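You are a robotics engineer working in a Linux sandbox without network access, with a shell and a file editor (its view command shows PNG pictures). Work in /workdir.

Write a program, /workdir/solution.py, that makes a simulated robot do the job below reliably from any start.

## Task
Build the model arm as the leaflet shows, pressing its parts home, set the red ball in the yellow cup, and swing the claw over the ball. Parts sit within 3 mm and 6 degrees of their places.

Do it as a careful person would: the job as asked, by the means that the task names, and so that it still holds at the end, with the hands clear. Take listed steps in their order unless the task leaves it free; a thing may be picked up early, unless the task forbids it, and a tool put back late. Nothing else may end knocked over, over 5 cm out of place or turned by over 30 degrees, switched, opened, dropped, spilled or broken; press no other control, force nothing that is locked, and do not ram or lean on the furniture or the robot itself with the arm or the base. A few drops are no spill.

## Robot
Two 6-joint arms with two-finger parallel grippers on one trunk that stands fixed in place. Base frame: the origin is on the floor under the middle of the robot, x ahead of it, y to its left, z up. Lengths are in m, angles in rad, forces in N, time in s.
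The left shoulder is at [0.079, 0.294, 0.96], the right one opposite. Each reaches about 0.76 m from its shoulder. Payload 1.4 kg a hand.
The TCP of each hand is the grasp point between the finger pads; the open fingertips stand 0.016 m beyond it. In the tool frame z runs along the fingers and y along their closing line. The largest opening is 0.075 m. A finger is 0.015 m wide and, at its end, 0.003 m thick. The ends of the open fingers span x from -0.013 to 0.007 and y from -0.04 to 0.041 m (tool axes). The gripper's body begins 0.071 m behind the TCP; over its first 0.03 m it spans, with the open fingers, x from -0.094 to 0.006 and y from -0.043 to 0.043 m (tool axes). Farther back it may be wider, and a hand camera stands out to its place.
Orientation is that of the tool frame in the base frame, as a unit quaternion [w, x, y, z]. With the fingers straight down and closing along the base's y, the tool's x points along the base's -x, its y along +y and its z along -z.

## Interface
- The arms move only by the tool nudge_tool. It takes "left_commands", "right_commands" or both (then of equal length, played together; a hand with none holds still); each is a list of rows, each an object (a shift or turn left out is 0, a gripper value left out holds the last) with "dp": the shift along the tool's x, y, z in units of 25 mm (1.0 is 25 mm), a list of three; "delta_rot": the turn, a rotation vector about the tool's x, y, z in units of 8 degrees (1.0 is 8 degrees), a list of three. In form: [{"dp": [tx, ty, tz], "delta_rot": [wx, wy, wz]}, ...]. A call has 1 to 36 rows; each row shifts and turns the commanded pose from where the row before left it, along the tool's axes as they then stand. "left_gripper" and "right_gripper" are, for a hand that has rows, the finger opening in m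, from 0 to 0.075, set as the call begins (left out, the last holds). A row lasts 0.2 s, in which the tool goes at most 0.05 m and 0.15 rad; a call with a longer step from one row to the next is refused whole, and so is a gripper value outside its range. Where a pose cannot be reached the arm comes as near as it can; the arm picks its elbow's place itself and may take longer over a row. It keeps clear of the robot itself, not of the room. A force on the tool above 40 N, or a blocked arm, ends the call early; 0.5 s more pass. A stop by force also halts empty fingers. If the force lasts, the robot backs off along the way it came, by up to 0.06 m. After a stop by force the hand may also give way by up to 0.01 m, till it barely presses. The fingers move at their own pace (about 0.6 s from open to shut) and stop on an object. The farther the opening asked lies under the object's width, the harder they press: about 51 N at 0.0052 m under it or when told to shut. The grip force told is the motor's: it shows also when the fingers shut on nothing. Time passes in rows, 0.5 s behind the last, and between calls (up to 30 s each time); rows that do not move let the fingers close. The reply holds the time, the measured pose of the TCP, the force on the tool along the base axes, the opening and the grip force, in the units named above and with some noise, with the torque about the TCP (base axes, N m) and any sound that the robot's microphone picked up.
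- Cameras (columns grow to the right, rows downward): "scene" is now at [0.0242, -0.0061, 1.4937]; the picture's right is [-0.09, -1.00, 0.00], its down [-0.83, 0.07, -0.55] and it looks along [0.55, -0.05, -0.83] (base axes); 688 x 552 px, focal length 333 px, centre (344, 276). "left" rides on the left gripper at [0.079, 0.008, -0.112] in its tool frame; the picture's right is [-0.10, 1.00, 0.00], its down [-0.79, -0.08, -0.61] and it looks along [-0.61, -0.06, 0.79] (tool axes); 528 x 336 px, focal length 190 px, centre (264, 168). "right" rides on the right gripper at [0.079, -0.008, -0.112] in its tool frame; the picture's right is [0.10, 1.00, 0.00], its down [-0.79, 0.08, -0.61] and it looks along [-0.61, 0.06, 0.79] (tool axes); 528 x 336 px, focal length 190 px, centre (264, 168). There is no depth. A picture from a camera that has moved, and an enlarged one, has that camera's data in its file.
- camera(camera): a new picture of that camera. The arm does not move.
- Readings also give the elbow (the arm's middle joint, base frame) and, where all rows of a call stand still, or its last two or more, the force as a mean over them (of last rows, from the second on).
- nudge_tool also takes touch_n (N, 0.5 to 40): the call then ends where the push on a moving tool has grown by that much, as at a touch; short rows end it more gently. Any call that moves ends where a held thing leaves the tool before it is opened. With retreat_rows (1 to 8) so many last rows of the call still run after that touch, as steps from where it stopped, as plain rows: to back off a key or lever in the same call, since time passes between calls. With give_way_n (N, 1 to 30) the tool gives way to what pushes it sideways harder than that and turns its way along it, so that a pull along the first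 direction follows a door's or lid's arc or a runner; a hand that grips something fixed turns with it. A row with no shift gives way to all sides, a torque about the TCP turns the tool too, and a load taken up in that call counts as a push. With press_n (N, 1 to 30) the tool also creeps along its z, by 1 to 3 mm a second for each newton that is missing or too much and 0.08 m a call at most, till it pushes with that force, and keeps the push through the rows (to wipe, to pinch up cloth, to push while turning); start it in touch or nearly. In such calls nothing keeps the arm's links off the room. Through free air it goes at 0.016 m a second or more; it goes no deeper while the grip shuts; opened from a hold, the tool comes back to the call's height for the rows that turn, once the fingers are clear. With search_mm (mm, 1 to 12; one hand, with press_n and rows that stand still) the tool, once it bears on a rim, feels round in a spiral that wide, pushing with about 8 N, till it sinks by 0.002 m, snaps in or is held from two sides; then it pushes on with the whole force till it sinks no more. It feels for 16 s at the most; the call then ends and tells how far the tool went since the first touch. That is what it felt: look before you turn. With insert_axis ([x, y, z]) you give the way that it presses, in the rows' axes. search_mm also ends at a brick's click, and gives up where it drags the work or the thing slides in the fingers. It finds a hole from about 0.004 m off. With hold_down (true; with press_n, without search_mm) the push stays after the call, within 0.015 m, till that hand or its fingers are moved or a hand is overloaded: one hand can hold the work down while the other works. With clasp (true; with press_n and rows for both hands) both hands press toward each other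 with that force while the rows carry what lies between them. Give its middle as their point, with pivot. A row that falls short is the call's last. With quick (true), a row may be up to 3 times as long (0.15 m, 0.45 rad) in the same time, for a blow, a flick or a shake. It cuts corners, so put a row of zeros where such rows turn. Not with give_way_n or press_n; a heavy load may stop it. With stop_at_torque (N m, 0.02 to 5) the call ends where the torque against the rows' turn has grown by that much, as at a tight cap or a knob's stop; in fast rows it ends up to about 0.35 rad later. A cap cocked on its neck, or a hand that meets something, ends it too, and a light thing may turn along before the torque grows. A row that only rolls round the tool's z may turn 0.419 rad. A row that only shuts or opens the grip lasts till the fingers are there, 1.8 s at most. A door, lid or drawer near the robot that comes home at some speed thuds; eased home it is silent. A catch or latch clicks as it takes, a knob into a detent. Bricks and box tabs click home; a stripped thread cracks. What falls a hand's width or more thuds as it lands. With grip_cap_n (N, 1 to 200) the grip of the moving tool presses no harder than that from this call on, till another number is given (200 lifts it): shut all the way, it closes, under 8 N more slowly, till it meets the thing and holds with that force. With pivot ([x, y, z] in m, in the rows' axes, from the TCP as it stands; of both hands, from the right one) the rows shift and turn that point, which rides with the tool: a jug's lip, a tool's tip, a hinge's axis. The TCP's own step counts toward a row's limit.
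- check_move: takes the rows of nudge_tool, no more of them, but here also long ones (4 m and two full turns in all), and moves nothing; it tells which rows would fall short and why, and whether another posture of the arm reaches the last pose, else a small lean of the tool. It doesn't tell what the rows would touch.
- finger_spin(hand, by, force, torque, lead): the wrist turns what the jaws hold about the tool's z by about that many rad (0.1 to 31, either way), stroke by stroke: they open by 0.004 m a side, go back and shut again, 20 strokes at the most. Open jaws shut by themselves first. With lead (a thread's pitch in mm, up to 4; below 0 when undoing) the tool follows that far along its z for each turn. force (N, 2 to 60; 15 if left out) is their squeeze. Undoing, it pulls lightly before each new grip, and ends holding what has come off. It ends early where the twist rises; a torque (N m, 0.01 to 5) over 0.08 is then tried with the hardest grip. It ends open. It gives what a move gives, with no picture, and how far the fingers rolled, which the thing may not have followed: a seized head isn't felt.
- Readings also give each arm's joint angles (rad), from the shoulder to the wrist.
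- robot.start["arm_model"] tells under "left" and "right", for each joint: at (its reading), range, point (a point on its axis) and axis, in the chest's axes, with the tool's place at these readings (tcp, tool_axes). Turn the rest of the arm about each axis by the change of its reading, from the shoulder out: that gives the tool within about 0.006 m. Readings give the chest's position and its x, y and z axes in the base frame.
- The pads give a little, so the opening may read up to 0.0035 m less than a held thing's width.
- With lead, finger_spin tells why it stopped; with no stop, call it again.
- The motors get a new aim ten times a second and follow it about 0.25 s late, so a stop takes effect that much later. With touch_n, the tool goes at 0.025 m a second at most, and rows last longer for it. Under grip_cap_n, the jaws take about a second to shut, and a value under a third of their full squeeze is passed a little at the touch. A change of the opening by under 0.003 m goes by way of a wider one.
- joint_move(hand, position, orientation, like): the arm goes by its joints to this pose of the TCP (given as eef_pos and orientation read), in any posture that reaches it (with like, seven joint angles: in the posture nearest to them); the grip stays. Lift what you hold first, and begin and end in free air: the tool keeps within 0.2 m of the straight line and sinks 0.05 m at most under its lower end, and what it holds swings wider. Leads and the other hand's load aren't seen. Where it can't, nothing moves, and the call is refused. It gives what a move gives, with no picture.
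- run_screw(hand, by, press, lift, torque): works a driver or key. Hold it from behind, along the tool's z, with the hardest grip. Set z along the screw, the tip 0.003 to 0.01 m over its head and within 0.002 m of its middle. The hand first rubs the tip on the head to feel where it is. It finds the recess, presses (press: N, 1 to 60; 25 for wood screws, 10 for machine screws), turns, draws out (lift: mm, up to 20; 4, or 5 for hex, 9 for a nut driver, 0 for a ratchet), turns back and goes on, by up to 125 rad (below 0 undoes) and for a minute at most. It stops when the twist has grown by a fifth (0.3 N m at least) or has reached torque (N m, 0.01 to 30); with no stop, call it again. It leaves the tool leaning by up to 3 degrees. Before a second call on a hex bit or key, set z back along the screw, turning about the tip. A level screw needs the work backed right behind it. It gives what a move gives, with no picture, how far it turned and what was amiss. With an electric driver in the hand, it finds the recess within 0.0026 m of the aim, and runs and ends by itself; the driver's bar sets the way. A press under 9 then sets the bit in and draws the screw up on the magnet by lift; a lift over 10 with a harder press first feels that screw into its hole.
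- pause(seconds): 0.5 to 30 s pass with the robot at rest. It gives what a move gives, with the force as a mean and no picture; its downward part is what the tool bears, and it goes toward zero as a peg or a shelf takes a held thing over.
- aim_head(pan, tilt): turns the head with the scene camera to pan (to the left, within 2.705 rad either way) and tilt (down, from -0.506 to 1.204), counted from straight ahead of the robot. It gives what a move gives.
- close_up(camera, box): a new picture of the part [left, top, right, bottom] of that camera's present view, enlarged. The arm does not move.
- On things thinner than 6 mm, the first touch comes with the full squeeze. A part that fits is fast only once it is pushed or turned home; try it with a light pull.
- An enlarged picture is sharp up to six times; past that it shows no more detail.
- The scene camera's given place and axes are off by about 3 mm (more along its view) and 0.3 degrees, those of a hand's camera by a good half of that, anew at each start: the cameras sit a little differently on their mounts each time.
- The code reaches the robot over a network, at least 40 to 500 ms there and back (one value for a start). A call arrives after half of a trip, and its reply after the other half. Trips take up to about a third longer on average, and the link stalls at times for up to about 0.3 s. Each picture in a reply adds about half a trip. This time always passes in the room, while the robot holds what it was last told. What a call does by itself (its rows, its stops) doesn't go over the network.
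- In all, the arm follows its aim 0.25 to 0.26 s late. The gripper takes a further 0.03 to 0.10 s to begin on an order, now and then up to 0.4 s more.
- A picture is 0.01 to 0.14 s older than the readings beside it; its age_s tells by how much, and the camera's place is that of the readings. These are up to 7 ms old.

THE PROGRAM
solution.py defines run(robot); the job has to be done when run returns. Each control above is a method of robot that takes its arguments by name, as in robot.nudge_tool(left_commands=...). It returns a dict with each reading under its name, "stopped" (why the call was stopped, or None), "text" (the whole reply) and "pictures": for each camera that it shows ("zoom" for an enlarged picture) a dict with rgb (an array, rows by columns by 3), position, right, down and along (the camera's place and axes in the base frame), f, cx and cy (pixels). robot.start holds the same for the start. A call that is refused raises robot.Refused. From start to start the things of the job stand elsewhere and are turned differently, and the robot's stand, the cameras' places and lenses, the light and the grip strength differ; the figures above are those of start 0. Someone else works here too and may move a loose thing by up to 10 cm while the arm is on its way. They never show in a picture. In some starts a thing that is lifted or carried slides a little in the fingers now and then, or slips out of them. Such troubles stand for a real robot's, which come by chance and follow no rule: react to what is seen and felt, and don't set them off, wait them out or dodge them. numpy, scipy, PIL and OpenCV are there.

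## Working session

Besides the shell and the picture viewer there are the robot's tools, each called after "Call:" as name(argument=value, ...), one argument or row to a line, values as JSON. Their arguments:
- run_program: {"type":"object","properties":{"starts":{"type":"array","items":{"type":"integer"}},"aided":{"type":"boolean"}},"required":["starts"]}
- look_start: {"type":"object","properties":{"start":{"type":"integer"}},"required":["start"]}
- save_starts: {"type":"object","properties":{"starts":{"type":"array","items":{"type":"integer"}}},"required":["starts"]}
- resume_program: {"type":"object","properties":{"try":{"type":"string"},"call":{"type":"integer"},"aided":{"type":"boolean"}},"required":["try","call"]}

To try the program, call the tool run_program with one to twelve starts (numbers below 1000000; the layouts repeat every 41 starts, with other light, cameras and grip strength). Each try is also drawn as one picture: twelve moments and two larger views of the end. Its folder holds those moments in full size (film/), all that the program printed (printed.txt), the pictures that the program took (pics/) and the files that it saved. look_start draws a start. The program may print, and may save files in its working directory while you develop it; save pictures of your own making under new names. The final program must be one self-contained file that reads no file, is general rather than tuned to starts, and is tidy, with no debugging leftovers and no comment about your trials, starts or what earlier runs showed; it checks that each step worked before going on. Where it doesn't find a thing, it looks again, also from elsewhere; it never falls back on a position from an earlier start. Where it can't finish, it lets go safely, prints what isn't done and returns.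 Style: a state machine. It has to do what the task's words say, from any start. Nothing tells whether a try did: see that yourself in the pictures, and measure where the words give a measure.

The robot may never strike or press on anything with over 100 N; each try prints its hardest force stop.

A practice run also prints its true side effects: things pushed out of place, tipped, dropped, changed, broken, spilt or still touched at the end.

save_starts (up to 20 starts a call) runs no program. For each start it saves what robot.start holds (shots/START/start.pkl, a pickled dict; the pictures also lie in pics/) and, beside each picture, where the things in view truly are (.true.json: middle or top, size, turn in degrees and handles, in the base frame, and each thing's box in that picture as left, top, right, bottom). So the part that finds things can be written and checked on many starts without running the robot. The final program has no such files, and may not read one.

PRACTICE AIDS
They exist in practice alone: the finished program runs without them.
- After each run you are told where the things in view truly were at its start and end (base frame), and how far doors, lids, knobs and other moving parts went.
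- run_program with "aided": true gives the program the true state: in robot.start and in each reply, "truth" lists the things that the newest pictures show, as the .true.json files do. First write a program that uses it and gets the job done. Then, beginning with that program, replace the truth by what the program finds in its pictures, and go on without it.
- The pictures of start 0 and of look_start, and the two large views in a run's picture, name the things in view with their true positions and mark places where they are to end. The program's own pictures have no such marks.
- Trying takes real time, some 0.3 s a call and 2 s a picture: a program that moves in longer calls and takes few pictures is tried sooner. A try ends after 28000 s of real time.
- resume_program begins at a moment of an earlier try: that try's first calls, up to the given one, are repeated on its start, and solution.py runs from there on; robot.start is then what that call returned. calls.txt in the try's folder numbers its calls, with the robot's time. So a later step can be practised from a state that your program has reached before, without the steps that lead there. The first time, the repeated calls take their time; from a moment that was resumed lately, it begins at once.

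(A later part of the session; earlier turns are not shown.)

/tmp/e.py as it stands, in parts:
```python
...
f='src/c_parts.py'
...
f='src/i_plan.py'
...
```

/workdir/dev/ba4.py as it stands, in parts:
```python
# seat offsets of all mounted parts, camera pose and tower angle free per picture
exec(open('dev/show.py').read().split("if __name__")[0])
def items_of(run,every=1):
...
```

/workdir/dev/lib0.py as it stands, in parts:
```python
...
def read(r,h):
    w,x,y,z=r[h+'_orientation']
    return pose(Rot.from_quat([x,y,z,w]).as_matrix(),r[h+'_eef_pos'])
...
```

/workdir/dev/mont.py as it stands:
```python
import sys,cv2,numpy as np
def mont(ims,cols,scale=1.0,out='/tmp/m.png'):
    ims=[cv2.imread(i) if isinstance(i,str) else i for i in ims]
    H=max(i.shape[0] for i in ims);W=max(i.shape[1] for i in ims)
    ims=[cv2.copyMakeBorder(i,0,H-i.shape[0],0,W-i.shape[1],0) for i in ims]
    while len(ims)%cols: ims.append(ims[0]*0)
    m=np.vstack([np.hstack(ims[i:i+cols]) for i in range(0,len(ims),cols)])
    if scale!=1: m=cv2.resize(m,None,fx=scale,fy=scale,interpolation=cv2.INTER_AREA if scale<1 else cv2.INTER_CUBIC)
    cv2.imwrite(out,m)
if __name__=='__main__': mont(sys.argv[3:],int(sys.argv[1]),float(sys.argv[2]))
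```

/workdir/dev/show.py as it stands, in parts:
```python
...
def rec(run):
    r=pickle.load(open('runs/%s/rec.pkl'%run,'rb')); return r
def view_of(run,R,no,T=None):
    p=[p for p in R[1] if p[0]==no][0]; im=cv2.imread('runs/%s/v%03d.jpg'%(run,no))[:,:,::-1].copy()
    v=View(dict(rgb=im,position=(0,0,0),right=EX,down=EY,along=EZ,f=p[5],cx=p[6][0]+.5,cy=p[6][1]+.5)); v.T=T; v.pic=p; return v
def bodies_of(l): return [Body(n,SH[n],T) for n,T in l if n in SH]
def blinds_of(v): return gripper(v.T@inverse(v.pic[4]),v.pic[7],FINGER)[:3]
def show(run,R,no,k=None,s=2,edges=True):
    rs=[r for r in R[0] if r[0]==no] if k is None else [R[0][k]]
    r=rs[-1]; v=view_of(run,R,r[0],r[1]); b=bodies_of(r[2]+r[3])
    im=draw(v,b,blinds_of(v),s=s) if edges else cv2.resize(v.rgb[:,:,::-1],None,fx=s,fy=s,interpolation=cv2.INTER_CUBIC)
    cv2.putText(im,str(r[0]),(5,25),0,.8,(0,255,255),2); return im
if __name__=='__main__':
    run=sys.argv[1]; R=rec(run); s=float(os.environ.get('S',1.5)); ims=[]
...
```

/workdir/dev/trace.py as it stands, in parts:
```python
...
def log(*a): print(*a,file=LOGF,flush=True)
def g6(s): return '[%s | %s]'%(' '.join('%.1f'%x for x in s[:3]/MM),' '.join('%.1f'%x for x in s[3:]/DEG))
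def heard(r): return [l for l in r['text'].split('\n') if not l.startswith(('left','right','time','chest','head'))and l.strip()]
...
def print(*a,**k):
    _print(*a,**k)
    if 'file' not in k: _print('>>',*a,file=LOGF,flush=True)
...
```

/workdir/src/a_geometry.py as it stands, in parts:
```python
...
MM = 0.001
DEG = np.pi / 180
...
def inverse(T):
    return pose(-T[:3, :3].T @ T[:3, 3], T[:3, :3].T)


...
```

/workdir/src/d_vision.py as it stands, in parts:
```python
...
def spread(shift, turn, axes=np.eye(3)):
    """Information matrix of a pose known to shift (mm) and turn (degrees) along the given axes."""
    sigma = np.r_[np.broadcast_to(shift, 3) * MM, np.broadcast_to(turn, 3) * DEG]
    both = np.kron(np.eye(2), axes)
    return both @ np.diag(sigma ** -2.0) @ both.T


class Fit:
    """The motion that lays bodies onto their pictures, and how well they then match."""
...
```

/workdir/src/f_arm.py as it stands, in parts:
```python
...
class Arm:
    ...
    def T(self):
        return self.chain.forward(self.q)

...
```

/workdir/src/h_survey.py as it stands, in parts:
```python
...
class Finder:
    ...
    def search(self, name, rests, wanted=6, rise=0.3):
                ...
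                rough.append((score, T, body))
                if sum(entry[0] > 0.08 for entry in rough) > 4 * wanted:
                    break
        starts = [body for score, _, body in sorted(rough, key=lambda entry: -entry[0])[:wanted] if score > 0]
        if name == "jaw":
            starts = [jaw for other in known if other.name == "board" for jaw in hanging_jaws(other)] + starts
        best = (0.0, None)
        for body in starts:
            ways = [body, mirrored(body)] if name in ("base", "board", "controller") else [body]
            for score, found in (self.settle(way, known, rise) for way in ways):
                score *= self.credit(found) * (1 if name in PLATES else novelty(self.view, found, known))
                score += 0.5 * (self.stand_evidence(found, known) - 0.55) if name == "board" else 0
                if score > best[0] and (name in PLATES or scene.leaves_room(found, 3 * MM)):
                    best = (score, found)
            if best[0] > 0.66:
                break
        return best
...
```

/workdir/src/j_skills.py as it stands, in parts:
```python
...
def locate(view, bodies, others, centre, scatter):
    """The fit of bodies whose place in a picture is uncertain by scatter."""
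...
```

View /tmp/m.png

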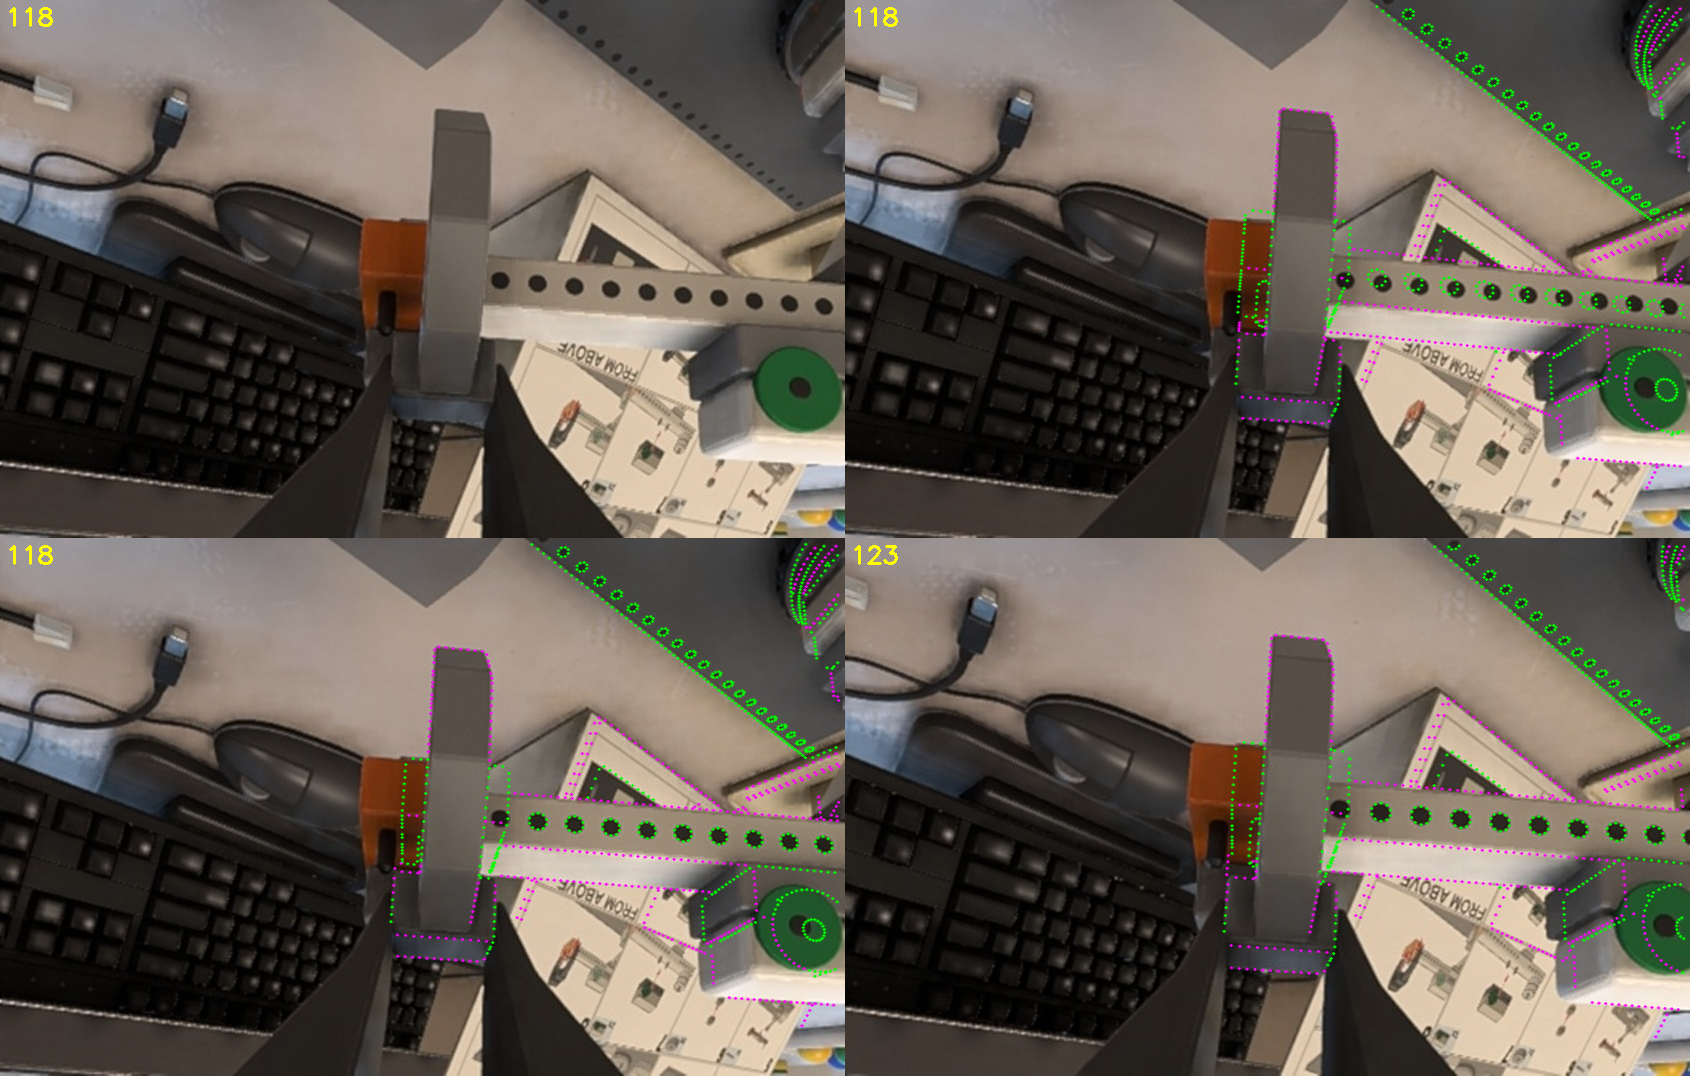

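```bash
cd /workdir && cat src/d_vision.py
```

```text
# ---------------------------------------------------------------------------------------------
# Vision: matching the edges of shapes with the edges in a picture
# ---------------------------------------------------------------------------------------------

class View:
    """A picture with its camera; T is the camera's pose."""

    def __init__(self, picture):
        self.rgb = np.asarray(picture["rgb"], np.uint8)
        axes = np.array([picture["right"], picture["down"], picture["along"]], float).T
        left, _, right = np.linalg.svd(axes)
        self.T = pose(picture["position"], left @ right)
        self.f = picture["f"]
        self.centre = np.array([picture["cx"], picture["cy"]]) - 0.5
        self.size = np.array(self.rgb.shape[1::-1])

    @property
    def eye(self):
        return self.T[:3, 3]

    def project(self, points):
        local = (points - self.eye) @ self.T[:3, :3]
        return self.centre + self.f * local[..., :2] / np.maximum(local[..., 2:], 1e-3)

    def rays(self, pixels):
        flat = (pixels - self.centre) / self.f
        return unit(np.concatenate([flat, np.ones_like(flat[..., :1])], -1)) @ self.T[:3, :3].T

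    def on_plane(self, pixels, height):
        rays = self.rays(np.asarray(pixels, float))
        return self.eye + rays * (height - self.eye[2]) / np.minimum(rays[..., 2:], -1e-3)

    def inside(self, pixels, margin=0):
        return ((pixels >= margin) & (pixels <= self.size - 1 - margin)).all(-1)

    def sample(self, pixels):
        """Colours at a two-dimensional array of pixels."""
        return cv2.remap(self.rgb, pixels.astype(np.float32), None, cv2.INTER_LINEAR,
                         borderMode=cv2.BORDER_REPLICATE).astype(np.float32)

    def cast(self, bodies, pixels):
        """Distance, colour and index of the body that each pixel should show."""
        rays = self.rays(pixels)
        depth, owner = np.full(len(rays), np.inf), np.full(len(rays), -1)
        colour = np.tile(np.array(DESK_COLOUR, float), (len(rays), 1))
        for index, body in enumerate(bodies):
            towards = body.middle - self.eye
            near = np.flatnonzero(towards @ towards - (rays @ towards) ** 2 < body.shape.radius ** 2)
            if len(near):
                reach, which = body.shape.cast(apply(inverse(body.T), self.eye), rays[near] @ body.T[:3, :3])
                hit = reach < depth[near]
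                depth[near[hit]], owner[near[hit]] = reach[hit], index
                colour[near[hit]] = np.array([s["colour"] for s in body.shape.solids])[which[hit]]
        return depth, colour, owner


class Outline:
    """The visible edge samples of some bodies, with the change of colour expected across each."""

    def __init__(self, view, bodies, others=(), most=900, clip=True):
        parts = []
        for index, body in enumerate(bodies):
            table, points, out, rim = body.shape.contour(apply(inverse(body.T), view.eye))
            parts.append(np.c_[apply(body.T, points), out @ body.T[:3, :3].T, rim, table[:, 12:],
                               np.full(len(rim), index), np.arange(len(rim))])
        rows = np.concatenate(parts)
        ahead = (rows[:, :3] - view.eye) @ view.T[:3, 2] > 0.03
        rows = rows[ahead & (view.inside(view.project(rows[:, :3]), 3) | (not clip))]
        if len(rows) > 2 * most:
            rows = rows[np.random.default_rng(0).permutation(len(rows))[:2 * most]]
        points, out, rim, mark = rows[:, :3], rows[:, 3:6], rows[:, 6] > 0, rows[:, 8] == MARK
        pixels = view.project(points)
        normals = unit(view.project(points + 1e-4 * out) - pixels)
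        reach = np.linalg.norm(points - view.eye, axis=1)
        aside = np.clip(0.9 * MM * view.f / reach, 1.5, 4)[:, None] * normals
        depth, colour, owner = view.cast(list(bodies) + list(others), np.r_[pixels - aside, pixels + aside])
        depth, colour, owner = depth.reshape(2, -1), colour.reshape(2, -1, 3), owner.reshape(2, -1)
        slack = np.choose(rows[:, 8].astype(int), [3.5 * MM + 2 * rows[:, 7], 9 * MM + rows[:, 7], 6 * MM])
        seen = (depth[1] > reach - slack) & (rim | (depth[0] > reach - slack)) & (owner[0] == rows[:, 13])
        seen &= mark | (colour[0] == rows[:, 10:13]).all(1)
        seen &= ~mark | ((owner[1] == rows[:, 13]) & (colour[0] == colour[1]).all(1)
                         & (np.abs(depth.mean(0) - reach) < 0.7 * MM))
        change = np.log(colour[1] + 20) - np.log(rows[:, 10:13] + 20)
        size = np.linalg.norm(change, axis=1)
        flush = (size == 0) & (np.abs(depth[1] - reach) < slack)
        seen &= ~(flush & (rim | (rows[:, 7] > 2 * MM)))
        self.points, self.out, self.pixels, self.normals = points[seen], out[seen], pixels[seen], normals[seen]
        self.body, self.row = rows[seen, 13].astype(int), rows[seen, 14].astype(int)
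        shiny = (rows[:, 10:13] == COLOURS["steel"]).all(1) | (colour[1] == COLOURS["steel"]).all(1)
        self.signed = ((size > 0.62) & ~shiny)[seen]
        self.change = unit(change[seen])
        self.weight = np.where(mark, 1.0, np.where(flush, 0.3, np.where(size > 0.62, 0.7, 0.4)))[seen]

    def __len__(self):
        return len(self.points)

    def candidates(self, view, reach):
        """Offsets and strengths of the best three edges on a short line across each sample."""
        steps = np.arange(-reach - 2, reach + 3)
        line = self.pixels[:, None] + steps[None, :, None] * self.normals[:, None]
        along = self.normals[:, None, ::-1] * (1, -1)
        profile = (view.sample(line - along) + view.sample(line) + view.sample(line + along)) / 3
        slope = profile[:, 2:] - profile[:, :-2]
        slope[:, 1:-1] = 0.25 * slope[:, :-2] + 0.5 * slope[:, 1:-1] + 0.25 * slope[:, 2:]
        score = np.where(self.signed[:, None], np.einsum("ijk,ik->ij", slope, self.change),
                         np.linalg.norm(slope, axis=2))
        before, here, after = score[:, :-2], score[:, 1:-1], score[:, 2:]
        contrast = here / (profile[:, 2:-2].mean(2) + 30)
        strength = np.where((here >= before) & (here > after), np.clip((contrast - 0.04) / 0.16, 0, 1), 0)
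        offset = steps[2:-2] + np.clip((after - before) / (4 * here - 2 * before - 2 * after + 1e-6), -1, 1)
        best = np.argsort(-strength * np.abs(contrast), axis=1)[:, :3]
        return np.take_along_axis(offset, best, 1), np.take_along_axis(strength, best, 1)

    def jacobian(self, view, centre):
        """Pixels that each sample moves along its normal for a twist about centre."""
        local = (self.points - view.eye) @ view.T[:3, :3]
        pull = np.c_[self.normals, -(self.normals * local[:, :2]).sum(1) / local[:, 2]]
        pull = (pull * view.f / local[:, 2:]) @ view.T[:3, :3].T
        return np.c_[pull, np.cross(self.points - centre, pull)]


def spread(shift, turn, axes=np.eye(3)):
    """Information matrix of a pose known to shift (mm) and turn (degrees) along the given axes."""
    sigma = np.r_[np.broadcast_to(shift, 3) * MM, np.broadcast_to(turn, 3) * DEG]
    both = np.kron(np.eye(2), axes)
    return both @ np.diag(sigma ** -2.0) @ both.T


class Fit:
    """The motion that lays bodies onto their pictures, and how well they then match."""

    EDGE_NOISE = 2.0

    def __init__(self, views, bodies, others, centre, prior, reaches=(8, 4, 3), start=np.zeros(6)):
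        self.step, self.centre = np.array(start, float), centre
        self.match, self.count, self.information = 0.0, 0, prior
        self.matches = np.zeros(len(bodies))
        for reach in reaches:
            moved = [body.at(self.motion @ body.T) for body in bodies]
            lines = []
            for view in views:
                outline = Outline(view, moved, others)
                if len(outline):
                    lines.append((outline.jacobian(view, centre + self.step[:3]), outline.weight,
                                  outline.body, *outline.candidates(view, reach)))
            if not lines:
                self.match = 0.0
                return
            self.solve(prior, reach, *map(np.concatenate, zip(*lines)))

    def solve(self, prior, reach, jacobian, weight, body, offsets, strengths):
        change = np.zeros(6)
        for width in np.geomspace(max(reach / 2, 0.8), max(reach / 5, 0.8), 6):
            errors = offsets - (jacobian @ change)[:, None]
            belief = strengths * np.exp(-0.5 * (errors / width) ** 2)
            belief *= (weight / (belief.sum(1) + 0.2) / self.EDGE_NOISE ** 2)[:, None]
            self.information = prior + (jacobian.T * belief.sum(1)) @ jacobian
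            change = change + np.linalg.solve(
                self.information, jacobian.T @ (belief * errors).sum(1) - prior @ (self.step + change))
        self.step = np.r_[self.step[:3] + change[:3], rotvec(rot(change[3:]) @ rot(self.step[3:]))]
        found = weight * (strengths * (np.abs(offsets - (jacobian @ change)[:, None]) < 1.3)).max(1)
        self.match, self.count = found.sum() / weight.sum(), len(weight)
        self.counts = np.bincount(body, weight, len(self.matches))
        self.matches = np.bincount(body, found, len(self.matches)) / (self.counts + 1e-9)

    @property
    def motion(self):
        return twist(self.step, self.centre)


class EdgeMaps:
    """A reduced picture as maps of edge strength, one for each direction and sign."""

    BORDER = 70

    def __init__(self, view, shrink):
        self.shrink = shrink
        small = cv2.GaussianBlur(view.rgb, (0, 0), 0.5 * shrink)[::shrink, ::shrink].astype(np.float32)
        level = cv2.blur(small.mean(2), (3, 3))[..., None] + 30
        across, down = (cv2.Sobel(small, cv2.CV_32F, *order) / (4 * level) for order in ((1, 0), (0, 1)))
        aa, ad, dd = (np.einsum("ijk,ijk->ij", *pair) for pair in ((across, across), (across, down), (down, down)))
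        strength = np.clip((np.sqrt(aa + dd) - 0.04) / 0.2, 0, 1)
        across, down = across.sum(2), down.sum(2)
        self.edges = np.zeros((24, *aa.shape), np.uint8)
        for index in range(8):
            cos, sin = float(np.cos(index * np.pi / 8)), float(np.sin(index * np.pi / 8))
            share = ((cos * cos * aa + 2 * cos * sin * ad + sin * sin * dd) / (aa + dd + 1e-9)) ** 2
            response, brighter = 40 * strength * share * share, across * cos + down * sin > 0
            self.edges[index::8] = response * brighter, response * ~brighter, response
        self.pooled = {}

    def mute(self, outline):
        """Take out the edges that an outline accounts for."""
        directions = np.rint(np.arctan2(outline.normals[:, 1], outline.normals[:, 0]) * 8 / np.pi).astype(int)
        masks = np.ones((8, *self.edges.shape[1:]), np.uint8)
        for pixel, normal, direction in zip(outline.pixels / self.shrink, outline.normals, directions):
            ends = np.rint([pixel + way * normal[::-1] * (2, -2) for way in (1, -1)]).astype(int).tolist()
            for index in range(direction - 1, direction + 2):
                cv2.line(masks[index % 8], *ends, 0, 2)
        self.edges *= np.tile(masks, (3, 1, 1))
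        self.pooled = {}

    def windows(self, pool, radius):
        """The maps in cells of pool steps, less what clutter gives by chance, as square windows."""
        if pool not in self.pooled:
            maps = np.array([cv2.blur(cv2.dilate(edges, np.ones((pool + 1,) * 2)), (pool + 1,) * 2,
                                      anchor=(pool // 2,) * 2)[::pool, ::pool] for edges in self.edges], np.int8)
            clutter = cv2.blur(maps[16:].mean(0), (5, 5))
            maps[:16] -= (0.6 * clutter).astype(np.int8)
            maps[16:] -= clutter.astype(np.int8)
            self.pooled[pool] = np.pad(maps, ((0, 0), (self.BORDER,) * 2, (self.BORDER,) * 2))
        return np.lib.stride_tricks.sliding_window_view(self.pooled[pool], (2 * radius + 1,) * 2, (1, 2))

    def scores(self, windows, pool, pixels, normals, polarity):
        """Mean edge strength under the samples, for each shift within a window."""
        angle = np.rint(np.arctan2(normals[:, 1], normals[:, 0]) * 8 / np.pi).astype(int)
        channel = np.where(polarity == 0, 16 + angle % 8, (angle + 8 * (polarity < 0)) % 16)
        cells = np.rint(pixels / (self.shrink * pool)).astype(int) + self.BORDER - windows.shape[-1] // 2
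        ok = ((cells >= 0) & (cells < windows.shape[2:0:-1])).all(1)
        return windows[channel[ok], cells[ok, 1], cells[ok, 0]].sum(0, dtype=np.int16) / np.float32(40 * len(pixels))


def polarity_of(outline):
    brighter = outline.change.sum(1)
    return np.where(outline.signed & (np.abs(brighter) > 1), np.sign(brighter), 0)


def search_turn(view, bodies, others, angle):
    """The turn about the eye, of up to angle, under which the bodies best meet the picture."""
    outline = Outline(view, bodies, others, most=400)
    if len(outline) < 10:
        return np.zeros(3)
    shrink = max(2, int(angle * view.f / 16))
    radius = int(angle * view.f / shrink) + 1
    maps = EdgeMaps(view, shrink)
    windows = maps.windows(1, radius)
    sight = unit(unit(outline.points - view.eye).mean(0))
    cells = np.arange(-radius, radius + 1) / radius
    bias = 1 - 0.1 * (cells[:, None] ** 2 + cells ** 2)
    best = (-1.0, None, None)
    for roll in np.linspace(-angle, angle, 2 * int(angle / (2 * DEG)) + 1):
        pixels = view.project(apply(twist(np.r_[0, 0, 0, sight * roll], view.eye), outline.points))
        scores = maps.scores(windows, 1, pixels, outline.normals, polarity_of(outline)) * bias
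        row, column = np.unravel_index(scores.argmax(), scores.shape)
        if scores.max() > best[0]:
            best = (scores.max(), roll, np.array([column - radius, row - radius]) * shrink)
    moved = view.rays(view.project(view.eye + sight) + best[2])
    return np.cross(sight, moved) + sight * best[1]




def log_colour(rgb):
    return np.log(np.asarray(rgb) + 20.0)


def colours(view, body, others, count=24):
    """Expected and seen colours over the part of a body that shows, and the share of it that does."""
    corners = view.project(skin(body))
    margin = body.shape.skin[:, 3].max() * view.f / norm(body.middle - view.eye) + 1
    pixels = np.stack(np.meshgrid(*np.linspace(corners.min(0) - margin, corners.max(0) + margin, count).T), -1)
    pixels = pixels.reshape(-1, 2)
    depth, expected, owner = view.cast([body], pixels)
    shows = (owner == 0) & view.inside(pixels)
    whole = max(shows.sum(), 1)
    if shows.any():
        shows[shows] = view.cast(others, pixels[shows])[0] > depth[shows] - 1 * MM
    seen = view.sample(pixels[:, None])[:, 0]
    return log_colour(expected[shows]), log_colour(seen[shows]), shows.sum() / whole


def likeness(view, body, others, gain):
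    """How well the colours in a picture are those of a body, from 0 to 1."""
    expected, seen, share = colours(view, body, others)
    if share < 0.35:
        return 0.0
    error = seen - expected - gain
    light, shine = error.mean(1), 0.65 if body.name == "weight" else 0.4
    agree = np.exp(-0.5 * (light / shine) ** 2 - 0.5 * ((error - light[:, None]) ** 2).sum(1) / 0.25 ** 2)
    _, group, counts = np.unique(expected.sum(1), return_inverse=True, return_counts=True)
    return np.average(agree, weights=counts[group] ** -0.5) * min(share / 0.75, 1)


def novelty(view, body, others):
    """Less than 1 if much of a body's outline is borrowed from the edges of other things."""
    near = [other for other in others if norm(other.middle - body.middle) < other.shape.radius + 0.1]
    own, theirs = Outline(view, [body], others, most=100), near and Outline(view, near, most=4000)
    if not len(own) or not len(theirs):
        return 1.0
    pixel = MM * view.f / norm(body.middle - view.eye)
    apart = theirs.pixels - own.pixels[:, None]
    borrowed = ((np.abs((apart * own.normals[:, None]).sum(2)) < 1.5 * pixel) & (np.abs(apart).max(2) < 4 * pixel)
                & (np.abs(own.normals @ theirs.normals.T) > 0.95)).any(1)
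    return 1 - 1.2 * max(borrowed.mean() - 0.25, 0)


def hub_evidence(view, body, others):
    """How strongly the hub of a motor shows in its own colour, where the body has it."""
    expected, seen, _ = colours(view, body, others, 90)
    expected, seen = (c - c.mean(1, keepdims=True) for c in (expected, seen))
    hub = np.linalg.norm(expected, axis=1) > 0.2
    if hub.sum() < 3 or hub.all():
        return 0.0
    tint = seen[hub] - np.median(seen[~hub], axis=0)
    along = (tint * unit(expected[hub])).sum(1)
    return np.clip(2.2 * along - 1.6 * np.linalg.norm(tint, axis=1), 0, 0.3).sum() / np.sqrt(hub.sum())
```

```bash
cd /workdir && cat src/g_world.py; for r in runs/023_*; do echo $r $(grep "find_model" $r/log.txt | grep "fit#" | sed 's/.* m\([0-9.]*\) n\([0-9]*\)/\1/' | awk '{n++; if($1<0.3)a++; else if($1<0.45)b++} END{print n, a+0, b+0}'); done
```

```text
# ---------------------------------------------------------------------------------------------
# What is known of the desk
# ---------------------------------------------------------------------------------------------

DESK, CELL = (0.24, 0.76, -0.66, 0.44), 4 * MM
DESK_GRID = np.stack(np.meshgrid(np.arange(*DESK[:2], CELL), np.arange(*DESK[2:], CELL), indexing="ij"), -1)
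PLATES = {"board": (np.array([0.195, 0.1]), 0.0), "base": (np.array([0.15, 0.08]), 16 * MM)}


def desk_cells(points):
    """Rows and columns of points in a map of the desk."""
    return np.rint((points[..., :2] - DESK_GRID[0, 0]) / CELL).astype(np.int32)


def paint(chart, points, value):
    """Fill the hull of some points in a map of the desk."""
    return cv2.fillConvexPoly(chart, cv2.convexHull(desk_cells(points)[:, ::-1].copy()), value)


def rim(plate, margin):
    """The corners of the board or the base, with a margin."""
    x, y = PLATES[plate.name][0] + margin
    return apply(plate.T, np.c_[rectangle(-x, x, -y, y), np.zeros(4)])


class World:
    """The desk's height, the things that lie loose on it, and the model as far as it is built."""

    def __init__(self):
        self.floor, self.least_score = 0.74, 0.5
        self.loose, self.carried, self.clutter = [], [], []
        self.model, self.unseen, self.refuted = {}, [], []
        self.bare = np.zeros(DESK_GRID.shape[:2], bool)

    def missing(self):
        """The kinds of the things that are not accounted for, large ones first."""
        names = ["leaflet", "board"] + [step.kind for step in STEPS]
        for body in self.loose + self.carried + list(self.model.values())[2:]:
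            names.remove(body.name)
        return sorted(names, key=list(KINDS).index)

    def bodies(self, without=None):
        return [body for body in self.loose + list(self.model.values()) if body is not without]

    def scene(self, without=None, extra=()):
        return Scene(self.bodies(without) + self.clutter + list(extra), self.floor)

    def tower(self):
        """The turntable and all that turns with it."""
        names = ["turntable"]
        for step in STEPS:
            if step.parent in names and step.name in self.model:
                names.append(step.name)
        return [self.model[name] for name in names]

    def swing(self):
        """The angle from the cup to the claw, about the turntable's axis."""
        return yaw_of(inverse(self.model["base"].T) @ self.model["turntable"].T)

    def turn_tower(self, motion):
        for body in self.tower():
            body.T = motion @ body.T

    def move_model(self, motion):
        for body in self.model.values():
            body.T = motion @ body.T

    def seat(self, step):
        return self.model[step.parent].T @ step.seat

    def to_do(self):
        return [step for step in STEPS if step.name not in self.model]

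    def imagined(self, steps=(), swing=None):
        """A copy of the world with more parts on the model, or with the claw swung elsewhere."""
        world = copy.copy(self)
        world.model = {name: body.at(body.T) for name, body in self.model.items()}
        for step in steps:
            world.model[step.name] = Body(step.kind, KINDS[step.kind].shape, world.seat(step))
        if swing is not None:
            world.turn_tower(twist(np.r_[0, 0, 0, EZ * (swing - self.swing())], self.model["turntable"].T[:3, 3]))
        return world
runs/023_start0 87 33 5
runs/023_start1 59 4 7
runs/023_start11 50 5 5
runs/023_start12 57 4 6
runs/023_start13 51 5 4
runs/023_start15 94 1 0
runs/023_start16 68 2 7
runs/023_start18 58 4 2
runs/023_start2 50 3 2
runs/023_start5 58 5 3
runs/023_start6 57 2 4
runs/023_start7 97 2 1
```

```bash
cd /workdir && for r in runs/023_*; do echo $r $(grep "find_model" $r/log.txt | grep "fit#" | sed 's/.*fit#\([0-9]*\)\/\([0-9]*\) find_model \([a-z0-9]*\) .* m\([0-9.]*\) n\([0-9]*\)/\1 \2 \3 \4 \5/' | awk '$4<0.5&&$5>30{printf "#%s/%s:%s,m%s,n%s ", $1,$2,$3,$4,$5}' | cut -c1-500); done; cat dev/vis.py | head -40
```

```text
runs/023_start0 #80/228:6,m0.36,n726 #85/245:7,m0.39,n313 #87/251:7,m0.49,n431 #89/257:7,m0.49,n178 #90/260:7,m0.39,n477 #117/363:8,m0.18,n695 #118/367:8,m0.17,n532 #119/371:8,m0.17,n458 #120/375:8,m0.18,n433 #121/379:8,m0.16,n435 #122/383:8,m0.19,n473 #123/387:8,m0.16,n428 #124/391:8,m0.20,n482 #125/395:8,m0.16,n447 #126/399:8,m0.14,n446 #127/403:8,m0.19,n504 #128/407:8,m0.16,n468 #129/411:8,m0.17,n454 #130/415:8,m0.18,n461 #131/419:8,m0.15,n455 #132/423:8,m0.15,n464 #133/427:8,m0.18,n503 #134/431:8,m0.18,n710
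runs/023_start1 #128/348:8,m0.44,n469 #129/351:8,m0.41,n384 #130/354:8,m0.44,n342 #133/363:8,m0.47,n320 #134/366:8,m0.41,n327 #159/425:9,m0.37,n96 #165/488:9,m0.44,n349 #166/491:9,m0.49,n340 #167/494:9,m0.36,n326 #169/500:9,m0.46,n336
runs/023_start11 #75/297:5,m0.47,n733 #76/301:5,m0.44,n774 #77/304:6,m0.43,n824 #83/323:6,m0.35,n749 #136/490:8,m0.49,n641 #148/528:9,m0.49,n285 #149/531:9,m0.45,n315 #150/534:9,m0.45,n316 #151/537:9,m0.49,n341 #152/540:9,m0.43,n307 #154/546:9,m0.38,n347
runs/023_start12 #110/388:7,m0.39,n300 #111/391:7,m0.47,n453 #113/397:7,m0.36,n414 #114/400:7,m0.45,n475 #141/501:8,m0.35,n409 #142/505:8,m0.32,n398 #148/523:9,m0.39,n61 #154/543:9,m0.48,n587
runs/023_start13 #61/223:4,m0.46,n712 #62/227:4,m0.43,n642 #63/230:5,m0.47,n740 #69/250:5,m0.46,n693 #70/254:5,m0.48,n680 #71/257:6,m0.47,n797 #93/332:8,m0.39,n644 #94/336:8,m0.34,n515 #107/375:9,m0.48,n620
runs/023_start15 #192/829:8,m0.48,n493
runs/023_start16 #142/540:8,m0.42,n210 #143/544:8,m0.38,n215 #144/548:8,m0.44,n212 #145/552:8,m0.39,n206 #146/556:8,m0.39,n220 #148/564:8,m0.30,n212 #161/751:8,m0.48,n230 #165/766:9,m0.41,n301 #176/798:9,m0.46,n275 #179/807:9,m0.49,n323 #180/810:9,m0.46,n319
runs/023_start18 #109/297:7,m0.43,n525 #110/300:7,m0.46,n524 #141/379:9,m0.35,n173 #142/382:9,m0.19,n62 #143/384:9,m0.27,n59 #146/395:9,m0.48,n559
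runs/023_start2 #132/426:6,m0.47,n669 #153/472:8,m0.44,n332 #154/476:8,m0.42,n222 #155/480:8,m0.45,n250 #157/488:8,m0.45,n210
runs/023_start5 #46/223:3,m0.46,n67 #63/277:5,m0.40,n675 #64/281:5,m0.44,n730 #65/284:6,m0.34,n813 #72/306:6,m0.49,n118
runs/023_start6 #107/205:5,m0.47,n765 #151/389:8,m0.36,n443 #164/427:9,m0.30,n73 #165/430:9,m0.31,n95 #166/432:9,m0.13,n124 #169/443:9,m0.44,n537 #170/446:9,m0.49,n600
runs/023_start7 #185/801:9,m0.42,n72 #186/804:9,m0.46,n112 #187/806:9,m0.22,n140
import sys,json,pickle,glob,os,time
for f in sorted(glob.glob('/workdir/src/[a-y]_*.py')): exec(compile(open(f).read(),f,'exec'))
sys.path.insert(0,'/workdir/dev')
from mont import mont
np.set_printoptions(precision=2,suppress=True,linewidth=200)
def load(fn):
    p=json.load(open(fn+'.json')); p['rgb']=cv2.imread(fn+'.png')[:,:,::-1].copy(); return View(p)
def draw(v,bodies,others=(),s=2,crop=None,im=None):
    o=Outline(v,bodies,others,most=4000)
    im=cv2.resize(v.rgb[:,:,::-1],None,fx=s,fy=s,interpolation=cv2.INTER_CUBIC if s>=1 else cv2.INTER_AREA)
    for p,sg in zip(o.pixels,o.signed): cv2.circle(im,tuple(np.round(((p+.5)*s-.5)*16).astype(int)),14,(0,255,0) if sg else (255,0,255),-1,cv2.LINE_AA,4)
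    if crop and len(o):
        a=np.maximum((o.pixels.min(0)-crop)*s,0).astype(int); b=((o.pixels.max(0)+crop)*s).astype(int); im=im[a[1]:b[1],a[0]:b[0]]
    return im
def sil(v,bodies,im,s=1):
    W,H=v.size; g=np.stack(np.meshgrid(np.arange(W),np.arange(H)),-1).reshape(-1,2).astype(float)
    o=v.cast(bodies,g)[2].reshape(H,W)
    for i in range(len(bodies)):
        for c in cv2.findContours((o==i).astype(np.uint8),cv2.RETR_LIST,1)[0]: cv2.polylines(im,[((c+.5)*s).astype(np.int32)],True,(0,255,255),1)
    return im
def mosaic(run):
    vs=[load(f[:-4]) for f in sorted(glob.glob(run+'/pics/*zoom.png'))[:8]]
    c=np.max([v.centre for v in vs],0); off=[np.rint(c-v.centre).astype(int) for v in vs]
    size=np.max(off,0)+vs[0].size; im=np.zeros((size[1],size[0],3),np.uint8)
    for v,o in zip(vs,off): im[o[1]:o[1]+v.size[1],o[0]:o[0]+v.size[0]]=v.rgb
    v=vs[0]; v.rgb=im; v.centre=c; v.size=size; return v
def truth(run):
    seen={}
    for tr in pickle.load(open(run+'/truth.pkl','rb')):
        for t in tr:
            if 'key' not in t['name']: seen[(t['name'],tuple(t['centre']))]=t
    return list(seen.values())
def rd(r,h):
    from scipy.spatial.transform import Rotation
    w,x,y,z=r[h+'_orientation']; return pose(r[h+'_eef_pos'],Rotation.from_quat([x,y,z,w]).as_matrix())
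RUNS=[1,2,3,4,5,6,8,9,10,14,15,16]
def tiles_of(run): return [load(f[:-4]) for f in sorted(glob.glob(run+'/pics/*zoom.png'))[:8]]
def world(s):
    w=World(); w.floor,l,m,c,*e=pickle.load(open('/workdir/dev/world%d.pkl'%s,'rb')); w.bare=e[0] if e else w.bare; w.loose=[Body(n,KINDS[n].shape,T) for n,T in l]; w.model={n:Body(n,KINDS[n].shape,T) for n,T in m.items()}
    for k in c: sh=Shape(); sh.hull(k/MM,'black'); w.clutter.append(Body('clutter',sh.done(),np.eye(4)))
```

```bash
cd /workdir && python3 - <<'E'
exec(open('dev/show.py').read().replace("if __name__=='__main__':","if 0:"))
ims=[]
for run,k in (('023_start0',228),('023_start13',336),('023_start12',505),('023_start16',564),('023_start5',284),('023_start6',389)):
    R=rec(run); ims.append(show(run,R,None,k,1.5))
cv2.imwrite('/tmp/m.png',np.vstack([np.hstack(ims[i:i+2]) for i in range(0,6,2)]))
E
```

```text
(no output)
```

View /tmp/m.png

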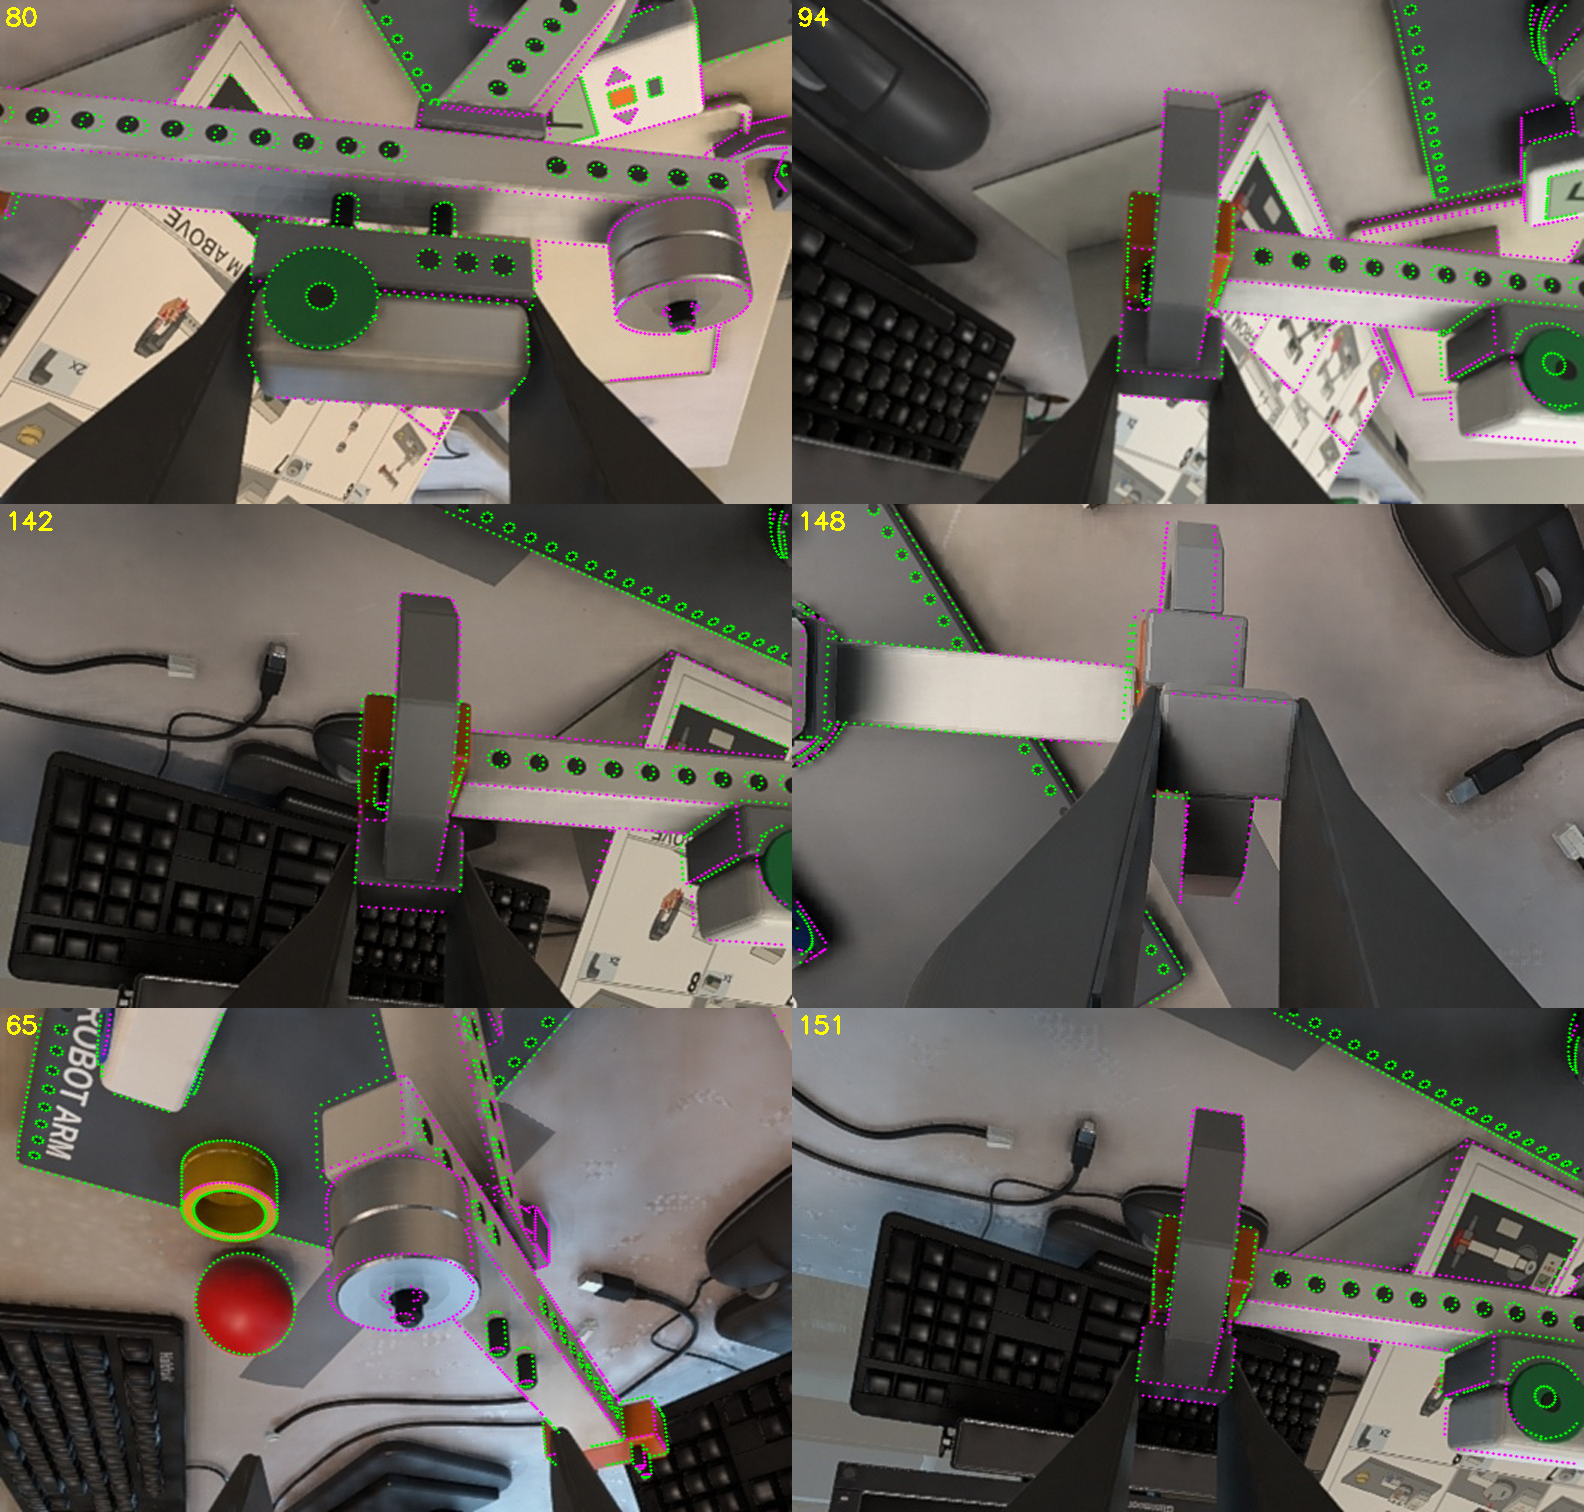

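```bash
cd /workdir && export OMP_NUM_THREADS=1 OPENBLAS_NUM_THREADS=1 && cat > /tmp/t1.py <<'E'
exec(open('dev/show.py').read().replace("if __name__=='__main__':","if 0:"))
def g6(s): return '[%s | %s]'%(' '.join('%.1f'%x for x in s[:3]/MM),' '.join('%.1f'%x for x in s[3:]/DEG))
run='023_start0'; R=rec(run)
import re
ks=[(int(a),int(b),float(m),int(n)) for a,b,m,n in re.findall(r'fit#(\d+)/(\d+) find_model .* m([\d.]+) n(\d+)',open('runs/%s/log.txt'%run).read())]
for no,k,m,n in ks:
    if m<0.3 and n>150:
        r=R[0][k]; v=view_of(run,R,r[0],r[1]); tower=bodies_of(r[2]); rest=bodies_of(r[3])
        fixed=[b for b in rest if b.name in('base','cup','blue','controller')]; others=[b for b in rest if b not in fixed]+blinds_of(v)
        tcp=(v.T@inverse(v.pic[4]))[:3,3]
        S=np.linalg.inv(spread(9,1.8))
        t=time.time(); f=locate(v,fixed+tower,others,tcp,S)
        ax=[b for b in tower if b.name=='boom'][0].T[:3,0]
        alts=[Fit([v],fixed+tower,others,tcp,np.linalg.inv(S),(12,7,4,3),np.r_[ax*s*MM,0,0,0]) for s in (-10,10)]
        print(no,m,n,g6(f.step),'%.2f'%f.match,'|',*['%s %.2f'%(g6(a.step),a.match) for a in alts],'%.1fs'%(time.time()-t))
E
python3 /tmp/t1.py
```

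```text
117 0.18 695 [3.2 -5.7 3.4 | -1.1 -0.1 0.9] 0.71 | [-12.7 9.0 3.9 | -0.5 -2.7 -0.3] 0.52 [3.2 -5.7 3.4 | -1.1 -0.1 0.9] 0.71 0.7s
118 0.17 532 [3.4 -7.4 2.5 | -0.9 0.1 0.7] 0.68 | [-10.6 7.7 3.3 | -0.3 -2.6 -0.1] 0.61 [3.4 -7.4 2.4 | -0.9 0.2 0.7] 0.68 0.6s
119 0.17 458 [2.1 -8.0 2.2 | -0.7 0.3 0.1] 0.75 | [-11.5 7.4 3.3 | -0.2 -2.9 -0.0] 0.60 [2.1 -8.0 2.2 | -0.7 0.3 0.1] 0.75 0.6s
120 0.18 433 [-3.7 -0.7 2.1 | -0.3 -1.0 -0.0] 0.68 | [-10.5 7.3 2.7 | -0.1 -2.8 0.1] 0.62 [3.0 -8.0 1.3 | -0.6 0.6 0.1] 0.72 0.6s
121 0.16 435 [2.4 -8.1 2.3 | -0.7 0.3 0.3] 0.73 | [-11.2 5.5 2.2 | 1.4 -2.8 0.8] 0.46 [2.4 -8.1 2.3 | -0.7 0.3 0.3] 0.74 0.6s
122 0.19 473 [-3.7 -1.2 2.3 | -0.3 -1.0 0.0] 0.64 | [-11.3 4.7 3.7 | 0.4 -2.9 0.4] 0.49 [2.8 -8.5 1.5 | -0.6 0.6 0.1] 0.73 0.7s
123 0.16 428 [-4.0 -1.0 2.8 | -0.4 -1.1 0.1] 0.65 | [-11.4 6.5 3.6 | -0.1 -3.0 0.1] 0.61 [3.9 -7.4 2.7 | -0.9 -0.1 1.3] 0.64 0.7s
124 0.2 482 [-3.2 -1.5 2.0 | -0.1 -1.0 0.2] 0.62 | [-11.0 3.6 3.4 | 0.8 -2.9 0.7] 0.47 [3.5 -9.1 1.3 | -0.4 0.5 0.5] 0.66 0.7s
125 0.16 447 [-3.8 -1.5 3.1 | -0.3 -1.1 0.2] 0.59 | [-11.1 6.5 3.5 | -0.1 -2.9 0.2] 0.61 [5.5 -5.9 2.5 | -1.0 -0.3 2.1] 0.64 0.6s
126 0.14 446 [-4.2 -1.7 3.2 | -0.3 -1.1 0.1] 0.62 | [-11.3 6.7 3.3 | -0.1 -2.9 0.1] 0.64 [5.0 -6.3 2.5 | -1.0 -0.2 1.8] 0.62 0.7s
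127 0.19 504 [-3.0 -0.9 2.0 | -0.2 -0.8 0.0] 0.62 | [-10.4 5.8 3.1 | 0.2 -2.8 0.4] 0.53 [3.3 -9.1 1.4 | -0.5 0.7 0.2] 0.70 0.7s
128 0.16 468 [-3.8 -1.5 3.0 | -0.3 -1.0 0.2] 0.62 | [-10.6 7.0 2.9 | -0.1 -2.8 0.1] 0.62 [5.4 -6.4 2.3 | -1.0 -0.1 1.9] 0.62 0.7s
129 0.17 454 [-3.5 -1.4 2.8 | -0.3 -1.0 0.2] 0.60 | [-12.0 1.5 3.8 | 1.6 -2.8 0.7] 0.41 [5.7 -6.2 2.3 | -0.9 -0.2 2.1] 0.63 0.6s
130 0.18 461 [-2.8 -0.7 1.9 | -0.2 -0.8 0.1] 0.63 | [-10.1 6.4 2.8 | 0.1 -2.8 0.3] 0.59 [3.9 -8.0 1.0 | -0.6 0.7 0.3] 0.66 0.6s
131 0.15 455 [-3.8 -1.2 3.0 | -0.4 -1.0 0.1] 0.61 | [-11.1 6.3 3.5 | -0.1 -2.9 0.3] 0.57 [5.5 -6.2 2.5 | -1.0 -0.2 2.1] 0.61 0.6s
132 0.15 464 [-3.8 -1.5 3.1 | -0.3 -1.0 0.1] 0.59 | [-11.1 6.3 3.7 | -0.1 -2.9 0.2] 0.59 [5.7 -6.1 2.7 | -1.1 -0.2 2.1] 0.61 0.6s
133 0.18 503 [3.1 -9.1 1.4 | -0.4 0.6 0.2] 0.69 | [-11.2 3.8 3.2 | 0.8 -2.9 0.6] 0.45 [3.1 -9.6 1.6 | -0.4 0.5 0.3] 0.69 0.8s
134 0.18 710 [5.6 -4.0 2.7 | -1.2 -0.1 1.9] 0.69 | [-11.4 7.4 1.9 | 1.6 -3.6 1.9] 0.37 [5.6 -4.0 2.7 | -1.2 -0.1 1.9] 0.69 0.9s
135 0.17 558 [-2.0 -0.6 1.8 | -0.3 -0.5 -0.0] 0.52 | [-9.4 6.7 3.3 | -0.0 -2.7 0.4] 0.50 [5.7 -5.9 1.2 | -0.9 0.3 1.3] 0.58 0.8s
136 0.17 469 [8.0 -3.7 1.7 | -1.3 0.0 2.8] 0.61 | [-9.4 6.9 3.3 | -0.1 -2.5 0.2] 0.57 [8.0 -3.7 1.7 | -1.2 0.0 2.8] 0.60 0.8s
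137 0.21 447 [-1.6 -0.9 1.6 | -0.1 -0.5 0.2] 0.55 | [-10.3 1.6 3.6 | 1.4 -2.7 0.8] 0.42 [7.6 -5.9 1.6 | -0.9 0.1 2.6] 0.54 0.7s
138 0.17 425 [-3.1 -2.1 2.9 | -0.2 -1.0 0.3] 0.60 | [-9.5 5.5 1.5 | 1.7 -2.7 1.1] 0.42 [7.2 -4.8 1.6 | -1.0 -0.1 2.5] 0.58 0.7s
139 0.17 428 [-2.9 -1.8 2.9 | -0.2 -0.9 0.3] 0.58 | [-10.4 6.1 3.4 | 0.0 -2.9 0.3] 0.59 [7.3 -4.8 1.8 | -1.1 -0.1 2.6] 0.58 0.7s
140 0.19 449 [-1.7 -1.1 1.9 | -0.2 -0.5 0.2] 0.54 | [-10.4 1.7 3.4 | 1.5 -2.8 0.8] 0.41 [8.1 -5.2 1.4 | -1.0 0.2 2.7] 0.52 0.8s
141 0.16 447 [7.5 -4.2 1.7 | -1.1 -0.2 2.7] 0.58 | [-10.7 6.7 2.9 | 0.1 -3.1 0.3] 0.59 [7.5 -4.2 1.7 | -1.1 -0.2 2.8] 0.58 0.8s
142 0.17 479 [8.8 -3.6 1.9 | -1.2 -0.0 3.3] 0.57 | [-10.1 5.8 3.7 | 0.1 -2.9 0.4] 0.54 [8.8 -3.6 1.9 | -1.2 -0.1 3.3] 0.57 0.9s
143 0.19 487 [-1.5 -1.3 1.7 | -0.1 -0.5 0.2] 0.52 | [-9.8 3.9 3.5 | 0.7 -2.9 0.7] 0.46 [8.5 -5.3 1.6 | -0.9 0.2 2.9] 0.52 0.9s
144 0.16 450 [-1.3 -1.2 2.3 | -0.2 -0.3 0.1] 0.53 | [-9.4 6.3 3.2 | 0.1 -2.8 0.5] 0.56 [10.0 -2.4 1.6 | -1.4 -0.0 3.8] 0.55 0.9s
145 0.16 537 [-0.7 -0.3 2.2 | -0.4 0.1 -0.1] 0.50 | [-8.7 7.7 2.5 | -0.1 -2.5 0.2] 0.50 [10.3 -2.7 1.6 | -1.3 0.1 3.6] 0.51 0.9s
146 0.18 911 [6.2 -8.9 1.8 | -0.5 0.8 0.9] 0.50 | [-11.2 2.0 2.5 | 1.3 -2.5 0.8] 0.30 [5.9 -9.4 1.7 | -0.4 0.8 0.7] 0.49 1.1s
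```

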